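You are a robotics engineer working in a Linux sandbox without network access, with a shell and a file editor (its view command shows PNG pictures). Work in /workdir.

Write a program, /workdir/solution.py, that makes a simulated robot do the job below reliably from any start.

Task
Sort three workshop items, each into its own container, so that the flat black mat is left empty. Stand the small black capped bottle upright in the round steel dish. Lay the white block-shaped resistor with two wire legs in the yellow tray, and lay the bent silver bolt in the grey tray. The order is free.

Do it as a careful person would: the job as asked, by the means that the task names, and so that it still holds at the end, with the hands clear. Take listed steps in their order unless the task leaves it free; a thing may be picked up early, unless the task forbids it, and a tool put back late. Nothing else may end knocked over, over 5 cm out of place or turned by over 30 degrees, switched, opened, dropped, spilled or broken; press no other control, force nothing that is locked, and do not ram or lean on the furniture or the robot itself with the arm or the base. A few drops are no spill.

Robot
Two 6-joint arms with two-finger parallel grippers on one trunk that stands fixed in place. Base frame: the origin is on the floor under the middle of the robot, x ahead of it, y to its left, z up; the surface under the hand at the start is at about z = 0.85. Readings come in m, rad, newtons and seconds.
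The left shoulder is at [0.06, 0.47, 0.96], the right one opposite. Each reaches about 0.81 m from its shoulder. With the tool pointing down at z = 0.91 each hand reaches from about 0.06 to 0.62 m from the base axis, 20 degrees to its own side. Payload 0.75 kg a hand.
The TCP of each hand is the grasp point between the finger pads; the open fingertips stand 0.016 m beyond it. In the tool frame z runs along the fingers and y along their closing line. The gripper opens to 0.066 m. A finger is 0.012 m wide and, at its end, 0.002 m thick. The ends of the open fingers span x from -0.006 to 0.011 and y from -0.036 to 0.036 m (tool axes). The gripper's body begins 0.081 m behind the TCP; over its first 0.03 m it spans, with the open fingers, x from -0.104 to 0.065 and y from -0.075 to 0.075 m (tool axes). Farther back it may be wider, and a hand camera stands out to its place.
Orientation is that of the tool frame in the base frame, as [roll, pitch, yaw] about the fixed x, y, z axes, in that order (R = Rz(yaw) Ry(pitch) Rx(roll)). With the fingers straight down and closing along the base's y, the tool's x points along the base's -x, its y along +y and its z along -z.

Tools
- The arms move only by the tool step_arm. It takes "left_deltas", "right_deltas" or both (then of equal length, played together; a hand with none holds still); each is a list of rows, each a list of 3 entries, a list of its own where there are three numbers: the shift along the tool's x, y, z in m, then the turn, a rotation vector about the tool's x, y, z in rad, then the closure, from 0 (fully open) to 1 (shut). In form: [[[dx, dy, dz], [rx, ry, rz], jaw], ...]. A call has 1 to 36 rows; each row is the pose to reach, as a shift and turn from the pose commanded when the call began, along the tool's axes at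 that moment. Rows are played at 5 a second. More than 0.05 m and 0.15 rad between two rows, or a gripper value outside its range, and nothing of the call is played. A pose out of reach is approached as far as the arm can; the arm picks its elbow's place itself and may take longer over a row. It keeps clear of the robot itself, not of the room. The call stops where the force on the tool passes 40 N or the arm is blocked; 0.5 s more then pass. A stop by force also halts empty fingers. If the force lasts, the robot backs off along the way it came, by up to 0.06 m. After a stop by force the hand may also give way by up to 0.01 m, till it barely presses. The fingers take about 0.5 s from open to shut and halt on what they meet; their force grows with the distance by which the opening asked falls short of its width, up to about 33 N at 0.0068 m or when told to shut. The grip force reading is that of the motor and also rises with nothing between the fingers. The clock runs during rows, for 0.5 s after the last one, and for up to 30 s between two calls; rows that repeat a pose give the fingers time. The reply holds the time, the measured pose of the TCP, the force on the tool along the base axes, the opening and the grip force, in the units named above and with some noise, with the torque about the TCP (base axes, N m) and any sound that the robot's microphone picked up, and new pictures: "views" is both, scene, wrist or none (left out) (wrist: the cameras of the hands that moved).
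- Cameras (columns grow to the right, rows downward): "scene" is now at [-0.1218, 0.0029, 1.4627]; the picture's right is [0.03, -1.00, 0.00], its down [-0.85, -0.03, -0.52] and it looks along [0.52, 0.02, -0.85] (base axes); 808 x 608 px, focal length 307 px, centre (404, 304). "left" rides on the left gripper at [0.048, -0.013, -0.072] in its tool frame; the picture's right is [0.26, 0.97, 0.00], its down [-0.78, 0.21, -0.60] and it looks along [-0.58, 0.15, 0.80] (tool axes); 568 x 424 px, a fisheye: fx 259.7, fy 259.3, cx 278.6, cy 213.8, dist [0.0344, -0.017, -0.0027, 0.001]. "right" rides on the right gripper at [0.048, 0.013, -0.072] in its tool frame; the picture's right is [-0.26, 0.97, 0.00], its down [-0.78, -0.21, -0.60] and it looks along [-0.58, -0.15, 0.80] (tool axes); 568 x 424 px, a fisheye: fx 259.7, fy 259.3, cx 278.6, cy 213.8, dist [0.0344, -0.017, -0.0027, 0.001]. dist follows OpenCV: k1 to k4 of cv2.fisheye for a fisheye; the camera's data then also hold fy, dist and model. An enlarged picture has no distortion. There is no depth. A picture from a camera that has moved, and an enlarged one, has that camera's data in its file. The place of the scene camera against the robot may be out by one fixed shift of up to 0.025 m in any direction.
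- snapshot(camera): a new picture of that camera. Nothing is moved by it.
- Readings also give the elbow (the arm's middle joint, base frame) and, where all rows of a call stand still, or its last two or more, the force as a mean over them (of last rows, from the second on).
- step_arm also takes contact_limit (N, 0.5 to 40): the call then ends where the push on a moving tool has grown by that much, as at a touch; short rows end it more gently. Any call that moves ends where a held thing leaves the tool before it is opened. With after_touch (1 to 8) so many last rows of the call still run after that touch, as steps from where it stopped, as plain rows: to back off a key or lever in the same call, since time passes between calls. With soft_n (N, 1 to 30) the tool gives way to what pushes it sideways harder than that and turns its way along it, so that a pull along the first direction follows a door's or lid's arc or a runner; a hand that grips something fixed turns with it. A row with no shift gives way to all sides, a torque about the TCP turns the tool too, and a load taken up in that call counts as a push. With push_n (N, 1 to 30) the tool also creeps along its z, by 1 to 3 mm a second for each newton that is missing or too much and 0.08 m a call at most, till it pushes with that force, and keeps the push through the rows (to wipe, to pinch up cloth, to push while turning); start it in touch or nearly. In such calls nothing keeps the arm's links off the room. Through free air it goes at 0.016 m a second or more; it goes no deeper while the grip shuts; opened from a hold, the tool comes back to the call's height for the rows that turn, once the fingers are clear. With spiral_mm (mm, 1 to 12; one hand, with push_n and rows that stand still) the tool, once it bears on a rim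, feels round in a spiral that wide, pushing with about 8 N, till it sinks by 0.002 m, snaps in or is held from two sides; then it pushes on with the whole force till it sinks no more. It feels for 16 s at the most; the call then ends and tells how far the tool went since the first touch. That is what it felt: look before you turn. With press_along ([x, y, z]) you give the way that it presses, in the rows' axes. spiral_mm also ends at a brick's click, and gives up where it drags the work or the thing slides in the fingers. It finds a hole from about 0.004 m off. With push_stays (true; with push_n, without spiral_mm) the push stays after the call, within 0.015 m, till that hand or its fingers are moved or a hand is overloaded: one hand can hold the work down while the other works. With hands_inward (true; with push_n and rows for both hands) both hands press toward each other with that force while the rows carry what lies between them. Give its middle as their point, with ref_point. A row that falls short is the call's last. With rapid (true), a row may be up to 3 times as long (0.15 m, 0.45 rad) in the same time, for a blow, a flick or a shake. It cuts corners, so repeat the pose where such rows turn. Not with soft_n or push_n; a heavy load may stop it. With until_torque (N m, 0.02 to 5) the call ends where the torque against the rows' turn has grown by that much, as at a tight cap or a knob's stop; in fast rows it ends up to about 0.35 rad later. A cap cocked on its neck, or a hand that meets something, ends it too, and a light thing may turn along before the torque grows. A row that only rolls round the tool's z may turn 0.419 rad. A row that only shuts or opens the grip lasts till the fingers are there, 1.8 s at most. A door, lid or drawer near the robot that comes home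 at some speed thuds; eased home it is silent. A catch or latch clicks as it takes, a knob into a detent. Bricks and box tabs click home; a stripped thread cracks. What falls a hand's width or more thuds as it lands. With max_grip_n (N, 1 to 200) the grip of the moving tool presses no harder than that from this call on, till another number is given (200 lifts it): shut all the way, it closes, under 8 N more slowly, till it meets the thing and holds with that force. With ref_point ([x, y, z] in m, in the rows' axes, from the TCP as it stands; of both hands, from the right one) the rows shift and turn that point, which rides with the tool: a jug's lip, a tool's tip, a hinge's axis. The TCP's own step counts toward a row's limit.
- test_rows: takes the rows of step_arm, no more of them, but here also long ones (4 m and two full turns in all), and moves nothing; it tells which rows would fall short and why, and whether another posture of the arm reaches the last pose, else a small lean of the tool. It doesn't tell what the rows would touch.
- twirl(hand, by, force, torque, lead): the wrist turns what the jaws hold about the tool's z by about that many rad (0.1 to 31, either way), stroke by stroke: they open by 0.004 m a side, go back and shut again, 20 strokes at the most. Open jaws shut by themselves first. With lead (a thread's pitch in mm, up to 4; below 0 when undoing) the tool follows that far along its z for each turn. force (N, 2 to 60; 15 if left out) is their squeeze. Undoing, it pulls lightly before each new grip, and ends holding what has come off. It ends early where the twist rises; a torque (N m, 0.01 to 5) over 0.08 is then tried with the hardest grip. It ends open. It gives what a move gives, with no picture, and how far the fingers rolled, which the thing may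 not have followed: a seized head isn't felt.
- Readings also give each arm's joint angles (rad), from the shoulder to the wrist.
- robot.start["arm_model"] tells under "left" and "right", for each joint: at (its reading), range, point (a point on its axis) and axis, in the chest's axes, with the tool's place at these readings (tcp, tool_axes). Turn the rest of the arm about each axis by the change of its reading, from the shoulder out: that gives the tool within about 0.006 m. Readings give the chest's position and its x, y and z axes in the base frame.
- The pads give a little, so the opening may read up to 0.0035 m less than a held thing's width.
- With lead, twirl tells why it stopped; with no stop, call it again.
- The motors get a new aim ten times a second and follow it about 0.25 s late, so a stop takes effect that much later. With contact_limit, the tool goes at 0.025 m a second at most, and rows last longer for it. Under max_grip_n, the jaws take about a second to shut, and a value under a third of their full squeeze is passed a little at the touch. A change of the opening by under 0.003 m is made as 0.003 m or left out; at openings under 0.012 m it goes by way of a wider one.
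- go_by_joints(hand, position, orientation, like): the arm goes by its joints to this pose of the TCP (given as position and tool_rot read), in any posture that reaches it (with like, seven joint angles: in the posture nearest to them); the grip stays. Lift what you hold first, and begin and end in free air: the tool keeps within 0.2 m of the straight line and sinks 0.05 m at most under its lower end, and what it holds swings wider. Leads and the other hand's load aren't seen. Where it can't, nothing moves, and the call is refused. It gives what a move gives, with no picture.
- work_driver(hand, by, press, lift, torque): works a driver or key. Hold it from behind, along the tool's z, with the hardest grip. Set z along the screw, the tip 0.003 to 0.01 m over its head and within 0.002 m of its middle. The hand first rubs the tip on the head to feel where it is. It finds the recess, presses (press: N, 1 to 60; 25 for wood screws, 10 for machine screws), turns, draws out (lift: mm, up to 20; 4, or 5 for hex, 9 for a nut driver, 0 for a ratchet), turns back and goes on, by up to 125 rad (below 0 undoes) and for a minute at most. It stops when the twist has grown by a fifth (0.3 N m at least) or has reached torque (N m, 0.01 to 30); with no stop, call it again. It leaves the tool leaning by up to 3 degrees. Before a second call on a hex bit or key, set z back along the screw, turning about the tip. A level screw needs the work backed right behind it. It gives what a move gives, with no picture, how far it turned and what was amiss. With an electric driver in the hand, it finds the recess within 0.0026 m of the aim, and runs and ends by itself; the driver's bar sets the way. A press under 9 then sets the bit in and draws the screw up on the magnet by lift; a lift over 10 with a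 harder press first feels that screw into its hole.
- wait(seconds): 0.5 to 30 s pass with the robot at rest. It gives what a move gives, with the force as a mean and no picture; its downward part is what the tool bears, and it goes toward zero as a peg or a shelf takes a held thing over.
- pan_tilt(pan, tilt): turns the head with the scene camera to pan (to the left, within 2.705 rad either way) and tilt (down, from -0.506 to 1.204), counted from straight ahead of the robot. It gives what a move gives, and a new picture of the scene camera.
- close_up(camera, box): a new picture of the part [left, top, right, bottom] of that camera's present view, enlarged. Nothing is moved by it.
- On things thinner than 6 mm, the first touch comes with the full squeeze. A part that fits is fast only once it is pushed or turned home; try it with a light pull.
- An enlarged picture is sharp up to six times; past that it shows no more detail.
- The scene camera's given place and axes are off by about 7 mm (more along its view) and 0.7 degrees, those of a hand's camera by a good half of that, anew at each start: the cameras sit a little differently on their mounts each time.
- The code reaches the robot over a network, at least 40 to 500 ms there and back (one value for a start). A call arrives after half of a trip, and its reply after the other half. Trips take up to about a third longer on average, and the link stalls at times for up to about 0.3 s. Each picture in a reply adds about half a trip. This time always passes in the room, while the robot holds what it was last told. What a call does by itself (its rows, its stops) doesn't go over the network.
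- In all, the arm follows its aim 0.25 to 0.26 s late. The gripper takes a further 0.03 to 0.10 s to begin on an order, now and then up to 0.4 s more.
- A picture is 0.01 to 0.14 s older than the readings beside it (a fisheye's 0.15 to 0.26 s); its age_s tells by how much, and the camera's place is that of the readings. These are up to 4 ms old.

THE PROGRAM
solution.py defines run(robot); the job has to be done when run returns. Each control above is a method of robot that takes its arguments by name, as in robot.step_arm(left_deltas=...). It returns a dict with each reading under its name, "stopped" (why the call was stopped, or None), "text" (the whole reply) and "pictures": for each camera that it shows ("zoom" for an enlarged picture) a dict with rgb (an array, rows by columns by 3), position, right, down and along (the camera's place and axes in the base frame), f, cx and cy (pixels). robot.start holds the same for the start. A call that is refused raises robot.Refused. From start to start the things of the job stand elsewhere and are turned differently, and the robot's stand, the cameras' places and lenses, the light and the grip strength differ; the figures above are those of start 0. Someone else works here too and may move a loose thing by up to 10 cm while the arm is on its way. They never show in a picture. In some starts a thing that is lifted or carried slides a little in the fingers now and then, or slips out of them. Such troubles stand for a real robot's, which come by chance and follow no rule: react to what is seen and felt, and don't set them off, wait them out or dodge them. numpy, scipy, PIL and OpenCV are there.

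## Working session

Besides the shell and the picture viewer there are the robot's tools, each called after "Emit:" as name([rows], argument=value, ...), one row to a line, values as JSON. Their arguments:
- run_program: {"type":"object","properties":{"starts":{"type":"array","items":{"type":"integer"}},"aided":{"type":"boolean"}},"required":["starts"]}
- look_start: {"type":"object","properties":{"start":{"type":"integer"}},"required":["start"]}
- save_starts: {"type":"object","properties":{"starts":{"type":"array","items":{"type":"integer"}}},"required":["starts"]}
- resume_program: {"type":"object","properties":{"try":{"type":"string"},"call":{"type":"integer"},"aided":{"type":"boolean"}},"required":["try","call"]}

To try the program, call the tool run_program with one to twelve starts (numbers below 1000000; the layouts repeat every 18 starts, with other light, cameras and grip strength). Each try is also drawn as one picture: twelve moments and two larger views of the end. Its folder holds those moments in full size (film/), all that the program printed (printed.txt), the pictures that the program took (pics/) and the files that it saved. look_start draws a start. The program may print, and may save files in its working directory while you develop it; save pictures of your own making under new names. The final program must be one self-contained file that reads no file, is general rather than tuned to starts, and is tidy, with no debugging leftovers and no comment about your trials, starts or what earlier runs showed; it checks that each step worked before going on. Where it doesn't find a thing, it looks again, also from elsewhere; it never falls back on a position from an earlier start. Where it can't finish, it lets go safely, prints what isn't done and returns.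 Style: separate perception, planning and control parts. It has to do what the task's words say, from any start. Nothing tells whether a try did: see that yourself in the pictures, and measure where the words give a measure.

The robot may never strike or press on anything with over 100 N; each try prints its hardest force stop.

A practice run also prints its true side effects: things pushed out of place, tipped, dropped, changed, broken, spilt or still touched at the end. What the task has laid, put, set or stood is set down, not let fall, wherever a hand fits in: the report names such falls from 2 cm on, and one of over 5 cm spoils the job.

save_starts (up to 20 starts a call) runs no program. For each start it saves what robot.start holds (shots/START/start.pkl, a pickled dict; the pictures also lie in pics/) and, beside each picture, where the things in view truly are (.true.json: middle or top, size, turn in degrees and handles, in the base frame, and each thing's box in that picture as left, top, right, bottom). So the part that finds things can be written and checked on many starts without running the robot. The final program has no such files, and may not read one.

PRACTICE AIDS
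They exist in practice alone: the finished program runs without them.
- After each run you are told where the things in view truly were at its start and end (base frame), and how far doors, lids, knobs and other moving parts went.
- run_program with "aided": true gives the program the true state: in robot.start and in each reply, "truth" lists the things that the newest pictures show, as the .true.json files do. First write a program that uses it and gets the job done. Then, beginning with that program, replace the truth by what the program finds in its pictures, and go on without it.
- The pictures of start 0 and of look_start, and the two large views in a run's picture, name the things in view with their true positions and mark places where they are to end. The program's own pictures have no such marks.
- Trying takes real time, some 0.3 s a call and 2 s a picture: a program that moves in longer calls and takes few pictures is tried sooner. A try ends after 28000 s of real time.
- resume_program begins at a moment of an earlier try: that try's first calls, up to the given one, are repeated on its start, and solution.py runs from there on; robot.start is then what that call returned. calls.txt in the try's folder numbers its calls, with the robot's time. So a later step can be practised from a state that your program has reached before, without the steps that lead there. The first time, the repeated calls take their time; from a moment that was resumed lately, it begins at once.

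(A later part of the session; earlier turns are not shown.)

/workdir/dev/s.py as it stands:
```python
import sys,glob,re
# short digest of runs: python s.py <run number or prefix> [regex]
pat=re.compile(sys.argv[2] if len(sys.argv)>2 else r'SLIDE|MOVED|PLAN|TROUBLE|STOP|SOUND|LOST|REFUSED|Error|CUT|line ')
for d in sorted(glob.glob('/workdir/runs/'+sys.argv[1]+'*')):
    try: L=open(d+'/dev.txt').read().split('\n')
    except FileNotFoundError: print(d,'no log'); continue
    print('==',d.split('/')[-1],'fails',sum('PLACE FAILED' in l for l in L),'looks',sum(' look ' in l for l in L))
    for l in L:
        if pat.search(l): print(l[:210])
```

Emit:
run_program(starts=[58,59,60,61,62,63,64,65,66,67,68,69], aided=true)

```text
start 58: the program ran to its end; ended at 242 s after 146 calls; force stops 0; side effects: flux bottle was let fall 5 cm into its place; picture: runs/011_start58/film.png
truly, at the start (base frame, m): flux bottle middle [0.5, -0.02, 0.887], turned -90.0 degrees; dish top [0.427, 0.204, 0.864], turned -87.0 degrees; power resistor middle [0.425, -0.025, 0.863], turned -90.0 degrees; parts tray top [0.502, -0.242, 0.852], turned 82.0 degrees; bent bolt middle [0.45, -0.085, 0.863], turned -90.0 degrees; scrap tray top [0.39, -0.306, 0.852], turned -62.0 degrees; scrap tray middle [0.39, -0.306, 0.86], turned -62.0 degrees; capacitor middle [0.483, -0.27, 0.857], turned 87.0 degrees; control knob middle [0.491, -0.212, 0.86], turned 82.0 degrees; parts tray middle [0.502, -0.242, 0.86], turned 82.0 degrees; capacitor middle [0.511, -0.272, 0.857], turned 74.0 degrees; brass standoff middle [0.521, -0.22, 0.854], turned 102.0 degrees; desoldering braid middle [0.611, -0.278, 0.854], turned 25.0 degrees; steel parts dish middle [0.427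, 0.204, 0.871], turned -87.0 degrees; flux bottle cap middle [0.5, -0.02, 0.911], turned -90.0 degrees; new carbon filter middle [0.46, -0.05, 0.854], turned -90.0 degrees
truly, at the end (base frame, m): flux bottle middle [0.429, 0.203, 0.892], turned -44.0 degrees; dish top [0.419, 0.217, 0.864], turned -77.0 degrees; power resistor middle [0.506, -0.238, 0.856], turned -104.0 degrees; parts tray top [0.502, -0.242, 0.852], turned 82.0 degrees; bent bolt middle [0.393, -0.307, 0.856], turned 26.0 degrees; scrap tray top [0.39, -0.306, 0.852], turned -62.0 degrees; scrap tray middle [0.39, -0.306, 0.86], turned -62.0 degrees; case lid middle [0.465, 0.68, 0.853], turned -78.0 degrees; board brush middle [0.466, -0.69, 0.858], turned -10.0 degrees; brass wool middle [0.588, -0.585, 0.871], slid to -0.0 (shut 0.0, open 0.012); brass wool pot middle [0.588, -0.585, 0.865], turned -90.0 degrees; flux bottle cap middle [0.429, 0.203, 0.916], turned -44.0 degrees; capacitor middle [0.483, -0.27, 0.857], turned 87.0 degrees; capacitor middle [0.511, -0.272, 0.857], turned 74.0 degrees; steel parts dish middle [0.419, 0.217, 0.871], turned -77.0 degrees; parts tray middle [0.502, -0.242, 0.86], turned 82.0 degrees
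truly, parts that move: brass wool slides from 0 (shut) to 12 (open) mm: -0 at the start, -0 to -0 on the way, -0 at the end; ribbon cable turns from 0 (shut) to 40 (open) degrees: -0 at the start, -0 to -0 on the way, -0 at the end; wire loom turns from 0 (shut) to 40 (open) degrees: -0 at the start, -0 to -0 on the way, -0 at the end; wire loom turns from 0 (shut) to 40 (open) degrees: 0 at the start, 0 to 0 on the way, 0 at the end; wire loom turns from 0 (shut) to 40 (open) degrees: 0 at the start, 0 to 0 on the way, 0 at the end; output board turns from 0 (shut) to 40 (open) degrees: 0 at the start, 0 to 0 on the way, 0 at the end; wire loom turns from 0 (shut) to 40 (open) degrees: 0 at the start, 0 to 0 on the way, 0 at the end; ribbon cable turns from 0 (shut) to 40 (open) degrees: -0 at the start, -0 to -0 on the way, -0 at the end
Looking again: the bottle is not in the fingers.
Done: all three items are in their containers.

start 59: the program ran to its end; ended at 488 s after 250 calls; force stops 2, the hardest at 40 N; side effects: none; picture: runs/011_start59/film.png
truly, at the start (base frame, m): flux bottle middle [0.4, 0.08, 0.887], turned -90.0 degrees; dish top [0.311, 0.338, 0.864], turned 88.0 degrees; power resistor middle [0.312, 0.078, 0.863], turned -33.0 degrees; parts tray top [0.434, -0.072, 0.852], turned 173.0 degrees; bent bolt middle [0.35, 0.015, 0.863], turned -90.0 degrees; scrap tray top [0.287, -0.092, 0.852], turned 102.0 degrees; scrap tray middle [0.287, -0.092, 0.86], turned 102.0 degrees; flux bottle cap middle [0.4, 0.08, 0.911], turned -90.0 degrees; control knob middle [0.404, -0.084, 0.86], turned 173.0 degrees; brass standoff middle [0.412, -0.054, 0.854], turned -167.0 degrees; new carbon filter middle [0.36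, 0.05, 0.854], turned -90.0 degrees; parts tray middle [0.434, -0.072, 0.86], turned 173.0 degrees; capacitor middle [0.463, -0.063, 0.857], turned 165.0 degrees; capacitor middle [0.462, -0.091, 0.857], turned 178.0 degrees; steel parts dish middle [0.311, 0.338, 0.871], turned 88.0 degrees; ribbon cable middle [0.51, 0.112, 0.911], turned to -0.0 degrees (shut 0.0, open 40.0)
truly, at the end (base frame, m): flux bottle middle [0.321, 0.335, 0.892], turned -58.0 degrees; dish top [0.311, 0.338, 0.864], turned 88.0 degrees; power resistor middle [0.432, -0.065, 0.856], turned -14.0 degrees; parts tray top [0.434, -0.072, 0.852], turned 173.0 degrees; bent bolt middle [0.287, -0.092, 0.856], turned -171.0 degrees; scrap tray top [0.287, -0.092, 0.852], turned 102.0 degrees; flux bottle cap middle [0.321, 0.335, 0.916], turned -58.0 degrees; board brush middle [0.366, -0.59, 0.858], turned -10.0 degrees; steel parts dish middle [0.311, 0.338, 0.871], turned 88.0 degrees; brass wool middle [0.488, -0.485, 0.871], slid to -0.0 (shut 0.0, open 0.012); brass wool pot middle [0.488, -0.485, 0.865], turned -90.0 degrees; spliced wire middle [0.47, -0.621, 0.852], turned -82.0 degrees; probe lead middle [0.537, 0.445, 0.863]; battery middle [0.492, 0.342, 0.857], turned 7.0 degrees; probe lead middle [0.537, 0.595, 0.863]; battery middle [0.488, 0.312, 0.857], turned -10.0 degrees
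truly, parts that move: ribbon cable turns from 0 (shut) to 40 (open) degrees: -0 at the start, -0 to -0 on the way, -0 at the end; brass wool slides from 0 (shut) to 12 (open) mm: -0 at the start, -0 to -0 on the way, -0 at the end; wire loom turns from 0 (shut) to 40 (open) degrees: 0 at the start, 0 to 0 on the way, 0 at the end; output board turns from 0 (shut) to 40 (open) degrees: 0 at the start, 0 to 0 on the way, 0 at the end; wire loom turns from 0 (shut) to 40 (open) degrees: 0 at the start, 0 to 0 on the way, 0 at the end; wire loom turns from 0 (shut) to 40 (open) degrees: -0 at the start, -0 to -0 on the way, -0 at the end; wire loom turns from 0 (shut) to 40 (open) degrees: 0 at the start, 0 to 0 on the way, 0 at the end; wire loom turns from 0 (shut) to 40 (open) degrees: 0 at the start, 0 to 0 on the way, 0 at the end
Looking again: the bottle is no longer where it was.
Looking again: the bottle is no longer where it was.
Looking again: the bottle is no longer where it was.
Looking again: the bottle lies otherwise than it seemed.
Done: all three items are in their containers.

start 60: the program ran to its end; ended at 234 s after 120 calls; force stops 0; side effects: none; picture: runs/011_start60/film.png
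truly, at the start (base frame, m): flux bottle middle [0.5, -0.02, 0.887], turned -90.0 degrees; dish top [0.438, 0.215, 0.864], turned 158.0 degrees; power resistor middle [0.397, -0.017, 0.863], turned 100.0 degrees; parts tray top [0.51, -0.23, 0.852], turned -90.0 degrees; bent bolt middle [0.45, -0.085, 0.863], turned -90.0 degrees; scrap tray top [0.403, -0.301, 0.852], turned -15.0 degrees; scrap tray middle [0.403, -0.301, 0.86], turned -15.0 degrees; flux bottle cap middle [0.5, -0.02, 0.911], turned -90.0 degrees; capacitor middle [0.497, -0.202, 0.857], turned -98.0 degrees; parts tray middle [0.51, -0.23, 0.86], turned -90.0 degrees; new carbon filter middle [0.46, -0.05, 0.854], turned -90.0 degrees; steel parts dish middle [0.438, 0.215, 0.871], turned 158.0 degrees; control knob middle [0.525, -0.258, 0.86], turned -90.0 degrees; capacitor middle [0.525, -0.2, 0.857], turned -85.0 degrees; ribbon cable middle [0.569, 0.05, 0.866], turned to -0.0 degrees (shut 0.0, open 40.0); desoldering braid middle [0.611, -0.278, 0.854], turned 25.0 degrees
truly, at the end (base frame, m): flux bottle middle [0.44, 0.214, 0.892], turned -90.0 degrees; dish top [0.438, 0.215, 0.864], turned 158.0 degrees; power resistor middle [0.51, -0.232, 0.856], turned 84.0 degrees; parts tray top [0.509, -0.23, 0.852], turned -90.0 degrees; bent bolt middle [0.4, -0.304, 0.856], turned -108.0 degrees; scrap tray top [0.403, -0.301, 0.852], turned -15.0 degrees; scrap tray middle [0.403, -0.301, 0.86], turned -15.0 degrees; case lid middle [0.465, 0.68, 0.853], turned -78.0 degrees; board brush middle [0.466, -0.69, 0.858], turned -10.0 degrees; brass wool middle [0.588, -0.585, 0.871], slid to -0.0 (shut 0.0, open 0.012); flux bottle cap middle [0.44, 0.214, 0.916], turned -90.0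 degrees; brass wool pot middle [0.588, -0.585, 0.865], turned -90.0 degrees; brass standoff middle [0.493, -0.255, 0.854], turned -70.0 degrees; control knob middle [0.524, -0.258, 0.86], turned -90.0 degrees; steel parts dish middle [0.438, 0.215, 0.871], turned 158.0 degrees; parts tray middle [0.509, -0.23, 0.86], turned -90.0 degrees
truly, parts that move: ribbon cable turns from 0 (shut) to 40 (open) degrees: -0 at the start, -0 to -0 on the way, -0 at the end; brass wool slides from 0 (shut) to 12 (open) mm: -0 at the start, -0 to -0 on the way, -0 at the end; output board turns from 0 (shut) to 40 (open) degrees: 0 at the start, 0 to 0 on the way, 0 at the end; ribbon cable turns from 0 (shut) to 40 (open) degrees: -0 at the start, -0 to -0 on the way, -0 at the end; ribbon cable turns from 0 (shut) to 40 (open) degrees: -0 at the start, -0 to -0 on the way, -0 at the end; wire loom turns from 0 (shut) to 40 (open) degrees: -0 at the start, -0 to -0 on the way, -0 at the end; wire loom turns from 0 (shut) to 40 (open) degrees: 0 at the start, 0 to 0 on the way, 0 at the end; wire loom turns from 0 (shut) to 40 (open) degrees: 0 at the start, 0 to 0 on the way, 0 at the end
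Done: all three items are in their containers.

start 61: the program ran to its end; ended at 193 s after 117 calls; force stops 0; side effects: none; picture: runs/011_start61/film.png
truly, at the start (base frame, m): flux bottle middle [0.45, 0.18, 0.887], turned -90.0 degrees; dish top [0.32, 0.4, 0.864], turned 176.0 degrees; power resistor middle [0.354, 0.164, 0.863], turned -63.0 degrees; parts tray top [0.411, 0.012, 0.852], turned 78.0 degrees; bent bolt middle [0.441, 0.116, 0.863], turned -76.0 degrees; scrap tray top [0.29, 0.022, 0.852], turned 158.0 degrees; scrap tray middle [0.29, 0.022, 0.86], turned 158.0 degrees; steel parts dish middle [0.32, 0.4, 0.871], turned 176.0 degrees; capacitor middle [0.39, -0.014, 0.857], turned 83.0 degrees; flux bottle cap middle [0.45, 0.18, 0.911], turned -90.0 degrees; parts tray middle [0.411, 0.012, 0.86], turned 78.0 degrees; control knob middle [0.402, 0.042, 0.86], turned 78.0 degrees; capacitor middle [0.418, -0.018, 0.857], turned 70.0 degrees; brass standoff middle [0.432, 0.033, 0.854], turned 98.0 degrees; ribbon cable middle [0.519, 0.25, 0.866], turned to -0.0 degrees (shut 0.0, open 40.0); new carbon filter middle [0.41, 0.15, 0.854], turned -90.0 degrees
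truly, at the end (base frame, m): flux bottle middle [0.325, 0.399, 0.892], turned -71.0 degrees; dish top [0.32, 0.4, 0.864], turned 176.0 degrees; power resistor middle [0.413, 0.013, 0.856], turned -102.0 degrees; parts tray top [0.411, 0.012, 0.852], turned 78.0 degrees; bent bolt middle [0.287, 0.019, 0.856], turned -114.0 degrees; scrap tray top [0.29, 0.022, 0.852], turned 159.0 degrees; flux bottle cap middle [0.325, 0.399, 0.916], turned -71.0 degrees; steel parts dish middle [0.32, 0.4, 0.871], turned 176.0 degrees; board brush middle [0.416, -0.49, 0.858], turned -10.0 degrees; spliced wire middle [0.52, -0.521, 0.852], turned -82.0 degrees; battery middle [0.542, 0.442, 0.857], turned 7.0 degrees; brass wool middle [0.538, -0.385, 0.871], slid to -0.0 (shut 0.0, open 0.012); battery middle [0.538, 0.412, 0.857], turned -10.0 degrees; brass wool pot middle [0.538, -0.385, 0.865], turned -90.0 degrees; used carbon filter middle [0.616, -0.61, 0.954], turned -90.0 degrees; probe lead middle [0.587, 0.545, 0.863]
truly, parts that move: ribbon cable turns from 0 (shut) to 40 (open) degrees: -0 at the start, -0 to -0 on the way, -0 at the end; brass wool slides from 0 (shut) to 12 (open) mm: -0 at the start, -0 to -0 on the way, -0 at the end; fume fan switch turns from -12 (shut) to 12 (open) degrees: -12 at the start, -12 to -12 on the way, -12 at the end; ribbon cable turns from 0 (shut) to 40 (open) degrees: -0 at the start, -0 to -0 on the way, -0 at the end; ribbon cable turns from 0 (shut) to 40 (open) degrees: -0 at the start, -0 to -0 on the way, -0 at the end; wire loom turns from 0 (shut) to 40 (open) degrees: -0 at the start, -0 to -0 on the way, -0 at the end; wire loom turns from 0 (shut) to 40 (open) degrees: 0 at the start, 0 to 0 on the way, 0 at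 the end; wire loom turns from 0 (shut) to 40 (open) degrees: 0 at the start, 0 to 0 on the way, 0 at the end
Done: all three items are in their containers.

start 62: the program ran to its end; ended at 286 s after 150 calls; force stops 0; side effects: none; picture: runs/011_start62/film.png
truly, at the start (base frame, m): flux bottle middle [0.4, 0.18, 0.887], turned -90.0 degrees; dish top [0.288, 0.382, 0.864], turned 99.0 degrees; power resistor middle [0.325, 0.175, 0.863], turned -90.0 degrees; parts tray top [0.338, -0.153, 0.852], turned -43.0 degrees; bent bolt middle [0.35, 0.115, 0.863], turned -90.0 degrees; scrap tray top [0.374, -0.01, 0.852], turned -118.0 degrees; flux bottle cap middle [0.4, 0.18, 0.911], turned -90.0 degrees; scrap tray middle [0.374, -0.01, 0.86], turned -118.0 degrees; capacitor middle [0.327, -0.121, 0.857], turned -38.0 degrees; capacitor middle [0.309, -0.143, 0.857], turned -51.0 degrees; parts tray middle [0.338, -0.153, 0.86], turned -43.0 degrees; control knob middle [0.369, -0.161, 0.86], turned -43.0 degrees; ribbon cable middle [0.51, 0.212, 0.911], turned to -0.0 degrees (shut 0.0, open 40.0); brass standoff middle [0.345, -0.181, 0.854], turned -23.0 degrees; ribbon cable middle [0.469, 0.25, 0.866], turned to -0.0 degrees (shut 0.0, open 40.0); new carbon filter middle [0.36, 0.15, 0.854], turned -90.0 degrees
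truly, at the end (base frame, m): flux bottle middle [0.29, 0.377, 0.892], turned -61.0 degrees; dish top [0.288, 0.382, 0.864], turned 99.0 degrees; power resistor middle [0.342, -0.155, 0.856], turned -44.0 degrees; parts tray top [0.338, -0.153, 0.852], turned -43.0 degrees; bent bolt middle [0.376, -0.012, 0.856], turned -30.0 degrees; scrap tray top [0.375, -0.011, 0.852], turned -118.0 degrees; flux bottle cap middle [0.29, 0.377, 0.916], turned -61.0 degrees; board brush middle [0.366, -0.49, 0.858], turned -10.0 degrees; steel parts dish middle [0.288, 0.382, 0.871], turned 99.0 degrees; spliced wire middle [0.47, -0.521, 0.852], turned -82.0 degrees; used carbon filter middle [0.566, -0.61, 0.954], turned -90.0 degrees; brass wool middle [0.488, -0.385, 0.871], slid to -0.0 (shut 0.0, open 0.012); battery middle [0.492, 0.442, 0.857], turned 7.0 degrees; brass wool pot middle [0.488, -0.385, 0.865], turned -90.0 degrees; battery middle [0.488, 0.412, 0.857], turned -10.0 degrees; probe lead middle [0.537, 0.545, 0.863]
truly, parts that move: ribbon cable turns from 0 (shut) to 40 (open) degrees: -0 at the start, -0 to -0 on the way, -0 at the end; ribbon cable turns from 0 (shut) to 40 (open) degrees: -0 at the start, -0 to -0 on the way, -0 at the end; brass wool slides from 0 (shut) to 12 (open) mm: -0 at the start, -0 to -0 on the way, -0 at the end; fume fan switch turns from -12 (shut) to 12 (open) degrees: -12 at the start, -12 to -12 on the way, -12 at the end; ribbon cable turns from 0 (shut) to 40 (open) degrees: -0 at the start, -0 to -0 on the way, -0 at the end; wire loom turns from 0 (shut) to 40 (open) degrees: -0 at the start, -0 to -0 on the way, -0 at the end; wire loom turns from 0 (shut) to 40 (open) degrees: 0 at the start, 0 to 0 on the way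, 0 at the end; wire loom turns from 0 (shut) to 40 (open) degrees: 0 at the start, 0 to 0 on the way, 0 at the end
Done: all three items are in their containers.

start 63: the program ran to its end; ended at 238 s after 146 calls; force stops 0; side effects: tray capacitor was pushed out of place; tray capacitor was pushed out of place; picture: runs/011_start63/film.png
truly, at the start (base frame, m): flux bottle middle [0.45, 0.08, 0.887], turned -90.0 degrees; dish top [0.344, 0.213, 0.864], turned -166.0 degrees; power resistor middle [0.384, 0.087, 0.863], turned 139.0 degrees; parts tray top [0.461, -0.187, 0.852], turned 95.0 degrees; bent bolt middle [0.4, 0.015, 0.863], turned -90.0 degrees; scrap tray top [0.305, -0.232, 0.852], turned -34.0 degrees; steel parts dish middle [0.344, 0.213, 0.871], turned -166.0 degrees; flux bottle cap middle [0.45, 0.08, 0.911], turned -90.0 degrees; scrap tray middle [0.305, -0.232, 0.86], turned -34.0 degrees; new carbon filter middle [0.41, 0.05, 0.854], turned -90.0 degrees; control knob middle [0.444, -0.16, 0.86], turned 95.0 degrees; ribbon cable middle [0.519, 0.15, 0.866], turned to -0.0 degrees (shut 0.0, open 40.0); capacitor middle [0.448, -0.218, 0.857], turned 100.0 degrees; ribbon cable middle [0.56, 0.112, 0.911], turned to -0.0 degrees (shut 0.0, open 40.0); parts tray middle [0.461, -0.187, 0.86], turned 95.0 degrees; brass standoff middle [0.475, -0.161, 0.854], turned 115.0 degrees
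truly, at the end (base frame, m): flux bottle middle [0.344, 0.214, 0.892], turned -90.0 degrees; dish top [0.344, 0.213, 0.864], turned -166.0 degrees; power resistor middle [0.462, -0.186, 0.856], turned 89.0 degrees; parts tray top [0.465, -0.187, 0.852], turned 95.0 degrees; bent bolt middle [0.307, -0.234, 0.856], turned 53.0 degrees; scrap tray top [0.305, -0.232, 0.852], turned -34.0 degrees; board brush middle [0.416, -0.59, 0.858], turned -10.0 degrees; brass wool middle [0.538, -0.485, 0.871], slid to -0.0 (shut 0.0, open 0.012); brass wool pot middle [0.538, -0.485, 0.865], turned -90.0 degrees; scrap tray middle [0.305, -0.232, 0.86], turned -34.0 degrees; spliced wire middle [0.52, -0.622, 0.852], turned -82.0 degrees; case lid middle [0.415, 0.78, 0.853], turned -78.0 degrees; flux bottle cap middle [0.344, 0.214, 0.916], turned -90.0 degrees; probe lead middle [0.587, 0.595, 0.863]; probe lead middle [0.587, 0.445, 0.863]; steel parts dish middle [0.344, 0.213, 0.871], turned -166.0 degrees
truly, parts that move: ribbon cable turns from 0 (shut) to 40 (open) degrees: -0 at the start, -0 to -0 on the way, -0 at the end; ribbon cable turns from 0 (shut) to 40 (open) degrees: -0 at the start, -0 to -0 on the way, -0 at the end; brass wool slides from 0 (shut) to 12 (open) mm: -0 at the start, -0 to -0 on the way, -0 at the end; ribbon cable turns from 0 (shut) to 40 (open) degrees: -0 at the start, -0 to -0 on the way, -0 at the end; output board turns from 0 (shut) to 40 (open) degrees: 0 at the start, 0 to 0 on the way, 0 at the end; wire loom turns from 0 (shut) to 40 (open) degrees: -0 at the start, -0 to -0 on the way, -0 at the end; wire loom turns from 0 (shut) to 40 (open) degrees: 0 at the start, 0 to 0 on the way, 0 at the end; wire loom turns from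 0 (shut) to 40 (open) degrees: 0 at the start, 0 to 0 on the way, 0 at the end
Done: all three items are in their containers.

start 64: the program ran to its end; ended at 180 s after 117 calls; force stops 0; side effects: none; picture: runs/011_start64/film.png
truly, at the start (base frame, m): flux bottle middle [0.4, -0.02, 0.887], turned -90.0 degrees; dish top [0.298, 0.195, 0.864], turned 147.0 degrees; power resistor middle [0.325, -0.025, 0.863], turned -90.0 degrees; parts tray top [0.413, -0.21, 0.852], turned 92.0 degrees; bent bolt middle [0.35, -0.085, 0.863], turned -90.0 degrees; scrap tray top [0.35, -0.348, 0.852], turned -96.0 degrees; flux bottle cap middle [0.4, -0.02, 0.911], turned -90.0 degrees; new carbon filter middle [0.36, -0.05, 0.854], turned -90.0 degrees; steel parts dish middle [0.298, 0.195, 0.871], turned 147.0 degrees; ribbon cable middle [0.469, 0.05, 0.866], turned to -0.0 degrees (shut 0.0, open 40.0); ribbon cable middle [0.51, 0.012, 0.911], turned to -0.0 degrees (shut 0.0, open 40.0); capacitor middle [0.399, -0.241, 0.857], turned 97.0 degrees; control knob middle [0.397, -0.183, 0.86], turned 92.0 degrees; parts tray middle [0.413, -0.21, 0.86], turned 92.0 degrees; scrap tray middle [0.35, -0.348, 0.86], turned -96.0 degrees; capacitor middle [0.427, -0.238, 0.857], turned 84.0 degrees
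truly, at the end (base frame, m): flux bottle middle [0.301, 0.195, 0.892], turned -73.0 degrees; dish top [0.298, 0.195, 0.864], turned 147.0 degrees; power resistor middle [0.416, -0.205, 0.856], turned -94.0 degrees; parts tray top [0.413, -0.21, 0.852], turned 92.0 degrees; bent bolt middle [0.355, -0.35, 0.856], turned -8.0 degrees; scrap tray top [0.35, -0.348, 0.852], turned -96.0 degrees; board brush middle [0.366, -0.69, 0.858], turned -10.0 degrees; case lid middle [0.365, 0.68, 0.853], turned -78.0 degrees; scrap tray middle [0.35, -0.348, 0.86], turned -96.0 degrees; brass wool middle [0.488, -0.585, 0.871], slid to -0.0 (shut 0.0, open 0.012); brass wool pot middle [0.488, -0.585, 0.865], turned -90.0 degrees; flux bottle cap middle [0.301, 0.195, 0.916], turned -73.0 degrees; probe lead middle [0.537, 0.495, 0.863]; spliced wire middle [0.47, -0.721, 0.852], turned -82.0 degrees; solder dispenser middle [0.556, -0.455, 0.858], turned 10.0 degrees; steel parts dish middle [0.298, 0.195, 0.871], turned 147.0 degrees
truly, parts that move: ribbon cable turns from 0 (shut) to 40 (open) degrees: -0 at the start, -0 to -0 on the way, -0 at the end; ribbon cable turns from 0 (shut) to 40 (open) degrees: -0 at the start, -0 to -0 on the way, -0 at the end; brass wool slides from 0 (shut) to 12 (open) mm: -0 at the start, -0 to -0 on the way, -0 at the end; wire loom turns from 0 (shut) to 40 (open) degrees: 0 at the start, 0 to 0 on the way, 0 at the end; wire loom turns from 0 (shut) to 40 (open) degrees: -0 at the start, -0 to -0 on the way, -0 at the end; wire loom turns from 0 (shut) to 40 (open) degrees: 0 at the start, 0 to 0 on the way, 0 at the end; output board turns from 0 (shut) to 40 (open) degrees: 0 at the start, 0 to 0 on the way, 0 at the end; mode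 dial turns from 0 (shut) to 270 (open) degrees: 0 at the start, 0 to 0 on the way, 0 at the end
Done: all three items are in their containers.

start 65: the program ran to its end; ended at 200 s after 121 calls; force stops 0; side effects: none; picture: runs/011_start65/film.png
truly, at the start (base frame, m): flux bottle middle [0.4, -0.02, 0.887], turned -90.0 degrees; dish top [0.299, 0.181, 0.864], turned -22.0 degrees; power resistor middle [0.32, -0.02, 0.863], turned -53.0 degrees; parts tray top [0.395, -0.19, 0.852], turned 81.0 degrees; bent bolt middle [0.35, -0.085, 0.863], turned -90.0 degrees; scrap tray top [0.378, -0.328, 0.852], turned 29.0 degrees; flux bottle cap middle [0.4, -0.02, 0.911], turned -90.0 degrees; steel parts dish middle [0.299, 0.181, 0.871], turned -22.0 degrees; new carbon filter middle [0.36, -0.05, 0.854], turned -90.0 degrees; ribbon cable middle [0.469, 0.05, 0.866], turned to -0.0 degrees (shut 0.0, open 40.0); ribbon cable middle [0.51, 0.012, 0.911], turned to -0.0 degrees (shut 0.0, open 40.0); capacitor middle [0.375, -0.217, 0.857], turned 86.0 degrees; control knob middle [0.385, -0.16, 0.86], turned 81.0 degrees; parts tray middle [0.395, -0.19, 0.86], turned 81.0 degrees; capacitor middle [0.403, -0.22, 0.857], turned 73.0 degrees; scrap tray middle [0.378, -0.328, 0.86], turned 29.0 degrees
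truly, at the end (base frame, m): flux bottle middle [0.298, 0.184, 0.892], turned -70.0 degrees; dish top [0.299, 0.181, 0.864], turned -21.0 degrees; power resistor middle [0.397, -0.188, 0.856], turned -99.0 degrees; parts tray top [0.395, -0.19, 0.852], turned 81.0 degrees; bent bolt middle [0.375, -0.333, 0.856], turned -63.0 degrees; scrap tray top [0.378, -0.328, 0.852], turned 29.0 degrees; case lid middle [0.365, 0.68, 0.853], turned -78.0 degrees; board brush middle [0.366, -0.69, 0.858], turned -10.0 degrees; brass wool middle [0.488, -0.585, 0.871], slid to -0.0 (shut 0.0, open 0.012); scrap tray middle [0.378, -0.328, 0.86], turned 29.0 degrees; brass wool pot middle [0.488, -0.585, 0.865], turned -90.0 degrees; probe lead middle [0.537, 0.495, 0.863]; solder dispenser middle [0.556, -0.455, 0.858], turned 10.0 degrees; lamp board middle [0.515, -0.38, 0.859], turned -86.0 degrees; spliced wire middle [0.47, -0.721, 0.852], turned -82.0 degrees; flux bottle cap middle [0.298, 0.184, 0.916], turned -70.0 degrees
truly, parts that move: ribbon cable turns from 0 (shut) to 40 (open) degrees: -0 at the start, -0 to -0 on the way, -0 at the end; ribbon cable turns from 0 (shut) to 40 (open) degrees: -0 at the start, -0 to -0 on the way, -0 at the end; brass wool slides from 0 (shut) to 12 (open) mm: -0 at the start, -0 to -0 on the way, -0 at the end; ribbon cable turns from 0 (shut) to 40 (open) degrees: -0 at the start, -0 to -0 on the way, -0 at the end; output board turns from 0 (shut) to 40 (open) degrees: 0 at the start, 0 to 0 on the way, 0 at the end; ribbon cable turns from 0 (shut) to 40 (open) degrees: 0 at the start, 0 to 0 on the way, 0 at the end; mode dial turns from 0 (shut) to 270 (open) degrees: 0 at the start, 0 to 0 on the way, 0 at the end;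 wire loom turns from 0 (shut) to 40 (open) degrees: -0 at the start, -0 to -0 on the way, -0 at the end
Done: all three items are in their containers.

start 66: the program ran to its end; ended at 199 s after 118 calls; force stops 0; side effects: none; picture: runs/011_start66/film.png
truly, at the start (base frame, m): flux bottle middle [0.4, -0.02, 0.887], turned -90.0 degrees; dish top [0.309, 0.121, 0.864], turned -93.0 degrees; power resistor middle [0.33, -0.021, 0.863], turned -131.0 degrees; parts tray top [0.416, -0.178, 0.852], turned -13.0 degrees; bent bolt middle [0.35, -0.085, 0.863], turned -90.0 degrees; scrap tray top [0.274, -0.293, 0.852], turned -4.0 degrees; flux bottle cap middle [0.4, -0.02, 0.911], turned -90.0 degrees; steel parts dish middle [0.309, 0.121, 0.871], turned -93.0 degrees; new carbon filter middle [0.36, -0.05, 0.854], turned -90.0 degrees; scrap tray middle [0.274, -0.293, 0.86], turned -4.0 degrees; capacitor middle [0.386, -0.184, 0.857], turned -21.0 degrees; parts tray middle [0.416, -0.178, 0.86], turned -13.0 degrees; capacitor middle [0.39, -0.156, 0.857], turned -8.0 degrees; ribbon cable middle [0.469, 0.05, 0.866], turned to -0.0 degrees (shut 0.0, open 40.0); brass standoff middle [0.436, -0.199, 0.854], turned 7.0 degrees; ribbon cable middle [0.51, 0.012, 0.911], turned to -0.0 degrees (shut 0.0, open 40.0)
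truly, at the end (base frame, m): flux bottle middle [0.309, 0.121, 0.892], turned -96.0 degrees; dish top [0.309, 0.121, 0.864], turned -93.0 degrees; power resistor middle [0.417, -0.178, 0.856], turned -13.0 degrees; parts tray top [0.416, -0.178, 0.852], turned -13.0 degrees; bent bolt middle [0.274, -0.294, 0.856], turned -95.0 degrees; scrap tray top [0.274, -0.293, 0.852], turned -4.0 degrees; case lid middle [0.365, 0.68, 0.853], turned -78.0 degrees; board brush middle [0.366, -0.69, 0.858], turned -10.0 degrees; brass wool middle [0.488, -0.585, 0.871], slid to -0.0 (shut 0.0, open 0.012); brass wool pot middle [0.488, -0.585, 0.865], turned -90.0 degrees; scrap tray middle [0.274, -0.293, 0.86], turned -4.0 degrees; probe lead middle [0.537, 0.495, 0.863]; solder dispenser middle [0.556, -0.455, 0.858], turned 10.0 degrees; spliced wire middle [0.47, -0.721, 0.852], turned -82.0 degrees; lamp board middle [0.515, -0.38, 0.859], turned -86.0 degrees; probe lead middle [0.537, 0.345, 0.863]
truly, parts that move: ribbon cable turns from 0 (shut) to 40 (open) degrees: -0 at the start, -0 to -0 on the way, -0 at the end; ribbon cable turns from 0 (shut) to 40 (open) degrees: -0 at the start, -0 to -0 on the way, -0 at the end; brass wool slides from 0 (shut) to 12 (open) mm: -0 at the start, -0 to -0 on the way, -0 at the end; ribbon cable turns from 0 (shut) to 40 (open) degrees: -0 at the start, -0 to -0 on the way, -0 at the end; output board turns from 0 (shut) to 40 (open) degrees: 0 at the start, 0 to 0 on the way, 0 at the end; mode dial turns from 0 (shut) to 270 (open) degrees: 0 at the start, 0 to 0 on the way, 0 at the end; wire loom turns from 0 (shut) to 40 (open) degrees: -0 at the start, -0 to -0 on the way, -0 at the end; wire loom turns from 0 (shut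) to 40 (open) degrees: 0 at the start, 0 to 0 on the way, 0 at the end
Done: all three items are in their containers.

start 67: the program ran to its end; ended at 217 s after 108 calls; force stops 0; side effects: none; picture: runs/011_start67/film.png
truly, at the start (base frame, m): flux bottle middle [0.45, 0.03, 0.887], turned -90.0 degrees; dish top [0.377, 0.162, 0.864], turned 6.0 degrees; power resistor middle [0.37, 0.029, 0.863], turned -137.0 degrees; parts tray top [0.358, -0.149, 0.852], turned 14.0 degrees; bent bolt middle [0.4, -0.035, 0.863], turned -90.0 degrees; scrap tray top [0.313, -0.264, 0.852], turned -152.0 degrees; case lid middle [0.415, 0.73, 0.853], turned -78.0 degrees; capacitor middle [0.334, -0.168, 0.857], turned 6.0 degrees; capacitor middle [0.325, -0.141, 0.857], turned 19.0 degrees; parts tray middle [0.358, -0.149, 0.86], turned 14.0 degrees; scrap tray middle [0.313, -0.264, 0.86], turned -152.0 degrees; control knob middle [0.381, -0.128, 0.86], turned 14.0 degrees; brass standoff middle [0.385, -0.159, 0.854], turned 34.0 degrees; flux bottle cap middle [0.45, 0.03, 0.911], turned -90.0 degrees; new carbon filter middle [0.41, 0.0, 0.854], turned -90.0 degrees; probe lead middle [0.587, 0.545, 0.863]
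truly, at the end (base frame, m): flux bottle middle [0.376, 0.163, 0.892], turned -90.0 degrees; dish top [0.377, 0.162, 0.864], turned 6.0 degrees; power resistor middle [0.361, -0.149, 0.856], turned -172.0 degrees; parts tray top [0.358, -0.149, 0.852], turned 14.0 degrees; bent bolt middle [0.313, -0.267, 0.856], turned -65.0 degrees; scrap tray top [0.313, -0.264, 0.852], turned -152.0 degrees; board brush middle [0.416, -0.64, 0.858], turned -10.0 degrees; brass wool middle [0.538, -0.535, 0.871], slid to -0.0 (shut 0.0, open 0.012); brass wool pot middle [0.538, -0.535, 0.865], turned -90.0 degrees; scrap tray middle [0.313, -0.264, 0.86], turned -152.0 degrees; case lid middle [0.415, 0.73, 0.853], turned -78.0 degrees; spliced wire middle [0.52, -0.672, 0.852], turned -82.0 degrees; probe lead middle [0.587, 0.545, 0.863]; flux bottle cap middle [0.376, 0.163, 0.916], turned -90.0 degrees; probe lead middle [0.587, 0.395, 0.863]; solder dispenser middle [0.606, -0.405, 0.858], turned 10.0 degrees
truly, parts that move: brass wool slides from 0 (shut) to 12 (open) mm: -0 at the start, -0 to -0 on the way, -0 at the end; ribbon cable turns from 0 (shut) to 40 (open) degrees: -0 at the start, -0 to -0 on the way, -0 at the end; output board turns from 0 (shut) to 40 (open) degrees: 0 at the start, 0 to 0 on the way, 0 at the end; wire loom turns from 0 (shut) to 40 (open) degrees: 0 at the start, 0 to 0 on the way, 0 at the end; wire loom turns from 0 (shut) to 40 (open) degrees: -0 at the start, -0 to -0 on the way, -0 at the end; wire loom turns from 0 (shut) to 40 (open) degrees: 0 at the start, 0 to 0 on the way, 0 at the end; wire loom turns from 0 (shut) to 40 (open) degrees: 0 at the start, 0 to 0 on the way, 0 at the end; ribbon cable turns from 0 (shut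) to 40 (open) degrees: -0 at the start, -0 to -0 on the way, -0 at the end
Done: all three items are in their containers.

start 68: the program ran to its end; ended at 247 s after 121 calls; force stops 0; side effects: none; picture: runs/011_start68/film.png
truly, at the start (base frame, m): flux bottle middle [0.5, 0.03, 0.887], turned -90.0 degrees; dish top [0.407, 0.28, 0.864], turned 32.0 degrees; power resistor middle [0.413, -0.015, 0.863], turned 68.0 degrees; parts tray top [0.463, -0.122, 0.852], turned 170.0 degrees; bent bolt middle [0.485, -0.025, 0.863], turned -86.0 degrees; scrap tray top [0.379, -0.233, 0.852], turned -26.0 degrees; scrap tray middle [0.379, -0.233, 0.86], turned -26.0 degrees; case lid middle [0.465, 0.73, 0.853], turned -78.0 degrees; control knob middle [0.433, -0.132, 0.86], turned 170.0 degrees; parts tray middle [0.463, -0.122, 0.86], turned 170.0 degrees; capacitor middle [0.49, -0.142, 0.857], turned 175.0 degrees; capacitor middle [0.493, -0.114, 0.857], turned 162.0 degrees; new carbon filter middle [0.46, 0.0, 0.854], turned -90.0 degrees; flux bottle cap middle [0.5, 0.03, 0.911], turned -90.0 degrees; desoldering braid middle [0.611, -0.228, 0.854], turned 25.0 degrees; stubby screwdriver middle [0.67, 0.79, 0.866], turned 10.0 degrees
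truly, at the end (base frame, m): flux bottle middle [0.406, 0.276, 0.892], turned -75.0 degrees; dish top [0.407, 0.28, 0.864], turned 32.0 degrees; power resistor middle [0.461, -0.119, 0.856], turned -15.0 degrees; parts tray top [0.463, -0.122, 0.852], turned 170.0 degrees; bent bolt middle [0.377, -0.236, 0.856], turned -120.0 degrees; scrap tray top [0.379, -0.233, 0.852], turned -26.0 degrees; flux bottle cap middle [0.406, 0.276, 0.916], turned -75.0 degrees; board brush middle [0.466, -0.64, 0.858], turned -10.0 degrees; steel parts dish middle [0.407, 0.28, 0.871], turned 32.0 degrees; case lid middle [0.465, 0.73, 0.853], turned -78.0 degrees; scrap tray middle [0.379, -0.233, 0.86], turned -26.0 degrees; brass wool middle [0.588, -0.535, 0.871], slid to -0.0 (shut 0.0, open 0.012); brass wool pot middle [0.588, -0.535, 0.865], turned -90.0 degrees; spliced wire middle [0.57, -0.671, 0.852], turned -82.0 degrees; probe lead middle [0.637, 0.545, 0.863]
truly, parts that move: brass wool slides from 0 (shut) to 12 (open) mm: -0 at the start, -0 to -0 on the way, -0 at the end; ribbon cable turns from 0 (shut) to 40 (open) degrees: -0 at the start, -0 to -0 on the way, -0 at the end; output board turns from 0 (shut) to 40 (open) degrees: 0 at the start, 0 to 0 on the way, 0 at the end; ribbon cable turns from 0 (shut) to 40 (open) degrees: -0 at the start, -0 to -0 on the way, -0 at the end; ribbon cable turns from 0 (shut) to 40 (open) degrees: -0 at the start, -0 to -0 on the way, -0 at the end; mode dial turns from 0 (shut) to 270 (open) degrees: 0 at the start, 0 to 0 on the way, 0 at the end; wire loom turns from 0 (shut) to 40 (open) degrees: 0 at the start, 0 to 0 on the way, 0 at the end; wire loom turns from 0 (shut) to 40 (open) degrees: 0 at the start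, 0 to 0 on the way, 0 at the end
Done: all three items are in their containers.

start 69: the program ran to its end; ended at 207 s after 118 calls; force stops 0; side effects: none; picture: runs/011_start69/film.png
truly, at the start (base frame, m): flux bottle middle [0.5, -0.02, 0.887], turned -90.0 degrees; dish top [0.378, 0.112, 0.864], turned -5.0 degrees; power resistor middle [0.414, -0.03, 0.863], turned -152.0 degrees; parts tray top [0.503, -0.181, 0.852], turned -80.0 degrees; bent bolt middle [0.45, -0.085, 0.863], turned -90.0 degrees; scrap tray top [0.384, -0.299, 0.852], turned -126.0 degrees; steel parts dish middle [0.378, 0.112, 0.871], turned -5.0 degrees; scrap tray middle [0.384, -0.299, 0.86], turned -126.0 degrees; flux bottle cap middle [0.5, -0.02, 0.911], turned -90.0 degrees; new carbon filter middle [0.46, -0.05, 0.854], turned -90.0 degrees; capacitor middle [0.485, -0.156, 0.857], turned -88.0 degrees; parts tray middle [0.503, -0.181, 0.86], turned -80.0 degrees; control knob middle [0.523, -0.206, 0.86], turned -80.0 degrees; capacitor middle [0.513, -0.149, 0.857], turned -75.0 degrees; ribbon cable middle [0.569, 0.05, 0.866], turned to -0.0 degrees (shut 0.0, open 40.0); desoldering braid middle [0.611, -0.278, 0.854], turned 25.0 degrees
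truly, at the end (base frame, m): flux bottle middle [0.371, 0.118, 0.892], turned -90.0 degrees; dish top [0.378, 0.112, 0.864], turned -5.0 degrees; power resistor middle [0.506, -0.183, 0.856], turned -80.0 degrees; parts tray top [0.503, -0.181, 0.852], turned -80.0 degrees; bent bolt middle [0.386, -0.305, 0.856], turned -39.0 degrees; scrap tray top [0.384, -0.299, 0.852], turned -126.0 degrees; scrap tray middle [0.384, -0.299, 0.86], turned -126.0 degrees; case lid middle [0.465, 0.68, 0.853], turned -78.0 degrees; board brush middle [0.466, -0.69, 0.858], turned -10.0 degrees; brass wool middle [0.588, -0.585, 0.871], slid to -0.0 (shut 0.0, open 0.012); brass wool pot middle [0.588, -0.585, 0.865], turned -90.0 degrees; flux bottle cap middle [0.371, 0.118, 0.916], turned -90.0 degrees; spliced wire middle [0.57, -0.722, 0.852], turned -82.0 degrees; probe lead middle [0.637, 0.495, 0.863]; solder dispenser middle [0.656, -0.455, 0.858], turned 10.0 degrees; lamp board middle [0.615, -0.38, 0.859], turned -86.0 degrees
truly, parts that move: ribbon cable turns from 0 (shut) to 40 (open) degrees: -0 at the start, -0 to -0 on the way, -0 at the end; brass wool slides from 0 (shut) to 12 (open) mm: -0 at the start, -0 to -0 on the way, -0 at the end; wire loom turns from 0 (shut) to 40 (open) degrees: -0 at the start, -0 to -0 on the way, -0 at the end; output board turns from 0 (shut) to 40 (open) degrees: 0 at the start, 0 to 0 on the way, 0 at the end; mode dial turns from 0 (shut) to 270 (open) degrees: 0 at the start, 0 to 0 on the way, 0 at the end; wire loom turns from 0 (shut) to 40 (open) degrees: -0 at the start, -0 to -0 on the way, -0 at the end; wire loom turns from 0 (shut) to 40 (open) degrees: 0 at the start, 0 to 0 on the way, 0 at the end; ribbon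 cable turns from 0 (shut) to 40 (open) degrees: -0 at the start, -0 to -0 on the way, -0 at the end
Done: all three items are in their containers.
```

```bash
cd /workdir/dev && python s.py 011 'SLIDE|MOVED|TROUBLE|STOP|SOUND|REFUSED|Error|CUT|line ' | cut -c1-230; echo; sed -n '/grip l 0.0/,/SCENE/p' ../runs/011_start58/dev.txt | head -36 | cut -c1-170
```

```text
== 011_start58 fails 0 looks 43
[26 56s] STOP stopped in row 15 (left hand): the held thing left the tool; the commanded pose is now the measured one | 
[26 56s]  move l tip [407.2 201.7 961. ] err [ 3.3 -7.8 -5. ] 0.5deg F [-5.  2. -4.] op 0.0 CUT
[26 56s] SLIDE bottle world [-22.9  26.5 -83.3] tool [71.5  2.5 55.1] turn 86 tilt 0 90 op 0.0
[26 56s] TROUBLE the bottle is not in the fingers
[26 56s] TROUBLE the bottle is not in the fingers
[52 108s] SLIDE bottle world [ 4.4 -0.5  0.4] tool [-2.3  3.6  1.4] turn 130 tilt 103 13 op 33.9
== 011_start59 fails 0 looks 65
[112 211s] STOP stopped in row 3 (left hand): the force on the tool passed its limit at 40 N (the readings are from after the stop); the commanded pose is now the measured one | 
[112 211s]  move l tip [421.3 -50.5 963.9] err [ -0.4   0.6 -83.5] 0.2deg F [ 4. -6.  3.] op 14.9 CUT
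[113 213s] STOP stopped in row 3 (left hand): the force on the tool passed its limit at 40 N (the readings are from after the stop); the commanded pose is now the measured one | 
[113 213s]  move l tip [ 266.3  520.  1084. ] err [ 148.1 -557.5 -184.5] 28.2deg F [-16.  30.  -4.] op 14.9 CUT
[120 226s] TROUBLE the bottle is no longer where it was
[133 260s] TROUBLE the bottle is no longer where it was
[150 296s] TROUBLE the bottle is no longer where it was
[158 319s] TROUBLE the bottle lies otherwise than it seemed
== 011_start60 fails 0 looks 33
== 011_start61 fails 0 looks 29
== 011_start62 fails 0 looks 40
== 011_start63 fails 0 looks 41
== 011_start64 fails 0 looks 34
[24 53s] SLIDE bottle world [ -1.9  -2.5 -18.7] tool [ 5.2 -3.2 18. ] turn 2 tilt 0 2 op 34.6
== 011_start65 fails 0 looks 34
== 011_start66 fails 0 looks 31
== 011_start67 fails 0 looks 29
== 011_start68 fails 2 looks 33
== 011_start69 fails 0 looks 32

[25 52s]  grip l 0.0 -> 33.8 24.7 tip [481.6 -22.7 877.8]
[26 56s]    truth flux bottle [0.407, 0.223, 0.882] yaw -176.0 tilt 90 [0.858, 0.906]
[26 56s] STOP stopped in row 15 (left hand): the held thing left the tool; the commanded pose is now the measured one | 
[26 56s]  move l tip [407.2 201.7 961. ] err [ 3.3 -7.8 -5. ] 0.5deg F [-5.  2. -4.] op 0.0 CUT
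[26 56s] SLIDE bottle world [-22.9  26.5 -83.3] tool [71.5  2.5 55.1] turn 86 tilt 0 90 op 0.0
[26 56s] TROUBLE the bottle is not in the fingers
[26 56s] TROUBLE the bottle is not in the fingers
[27 58s]    truth flux bottle [0.405, 0.223, 0.882] yaw -176.0 tilt 90 [0.857, 0.907]
[27 58s]  grip l 0.049 -> 49.3 0.0 tip [410.  193.  956.3]
[28 61s]  move l tip [ 410.   193.  1016.6] err [ 1.3 -0.1  4.8] 0.8deg F [ 0.  0. -9.] op 49.3 
[29 65s]  move l tip [ 266.3  520.  1084. ] err [ 0.3  1.3 -2.8] 1.0deg F [-10.  -4. -11.] op 49.3 
[33 66s] SCENE steel 0 0.78 [407 202 850] y0; yellow 0 0.90 [ 483 -244  850] y82; grey 0 0.89 [ 371 -308  850] y118; black 0 0.90 [440 -52 850] y180; bottle 1 0.49 [373 2
[50 99s]  grip l 0.0 -> 34.1 25.2 tip [366.8 233.1 876. ]
[51 105s]    truth flux bottle [0.409, 0.213, 0.945] yaw -22.0 tilt 38 [0.908, 0.982]
[51 105s]    truth steel parts dish [0.419, 0.217, 0.871] yaw -77.0 tilt 0 [0.85, 0.892]
[52 108s]    truth flux bottle [0.429, 0.207, 0.947] yaw -43.0 tilt 13 [0.914, 0.979]
[52 108s]  move l tip [410.3 196.4 961. ] err [-2.4  2.7 -7.2] 1.1deg F [ 2.  2. -9.] op 33.9 
[52 108s] SLIDE bottle world [ 4.4 -0.5  0.4] tool [-2.3  3.6  1.4] turn 130 tilt 103 13 op 33.9
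[53 108s]  look l tip [411.8 201.4 954.5] shift [4.  2.1 0.9] 0.9deg bias [-22.   -3.5  -3.5] [ 2.2 -1.1 -2.5]
[53 108s]   stays steel dish 0.71
[54 108s]  look l tip [411.7 201.1 955.4] shift [-0.1 -0.3  0.8] 0.2deg bias [-22.1  -3.8  -2.7] [ 2.2 -1.3 -2.5]
[55 110s]    truth flux bottle [0.426, 0.202, 0.944] yaw -43.0 tilt 12 [0.912, 0.976]
[55 110s]  move l tip [410.3 196.4 955.6] err [-1.5 -0.8 -2.8] 0.3deg F [2. 0. 6.] op 33.9 
[56 110s]  look l tip [408.6 196.  952.4] shift [-0.3  0.3 -0.3] 0.2deg bias [-22.4  -3.5  -3. ] [ 2.2 -1.2 -2.4]
[57 113s]    truth flux bottle [0.426, 0.2, 0.918] yaw -44.0 tilt 12 [0.886, 0.95]
[57 113s]  move l tip [410.3 196.4 925. ] err [-1.6 -1.5  0.9] 0.4deg F [ 1. -2.  6.] op 33.9 
[58 113s]  look l tip [408.1 194.3 926.1] shift [-0.6 -0.7  0.2] 0.3deg bias [-22.9  -4.1  -2.8] [ 2.2 -0.9 -2.5]
[59 115s]    truth flux bottle [0.426, 0.2, 0.915] yaw -44.0 tilt 12 [0.884, 0.947]
[59 115s]  move l tip [408.1 194.3 923.1] err [0.7 0.  0.7] 0.1deg F [ 2. -2.  6.] op 33.9 
[60 117s]    truth flux bottle [0.427, 0.2, 0.913] yaw -44.0 tilt 12 [0.881, 0.945]
[60 117s]  move l tip [408.8 194.3 920.1] err [ 0.7 -0.1  1. ] 0.2deg F [ 2. -1.  6.] op 33.9 
[61 119s]    truth flux bottle [0.427, 0.2, 0.909] yaw -44.0 tilt 12 [0.878, 0.941]
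[61 119s]  move l tip [409.5 194.2 917.1] err [0.  0.1 0.5] 0.2deg F [-0. -1.  6.] op 33.9 
[62 120s]    truth flux bottle [0.427, 0.2, 0.907] yaw -44.0 tilt 12 [0.875, 0.939]
[62 120s]  move l tip [409.4 194.3 914.1] err [0.2 0.2 1. ] 0.2deg F [ 2. -1.  7.] op 33.9 
[63 122s]    truth flux bottle [0.427, 0.2, 0.905] yaw -44.0 tilt 12 [0.873, 0.937]
```

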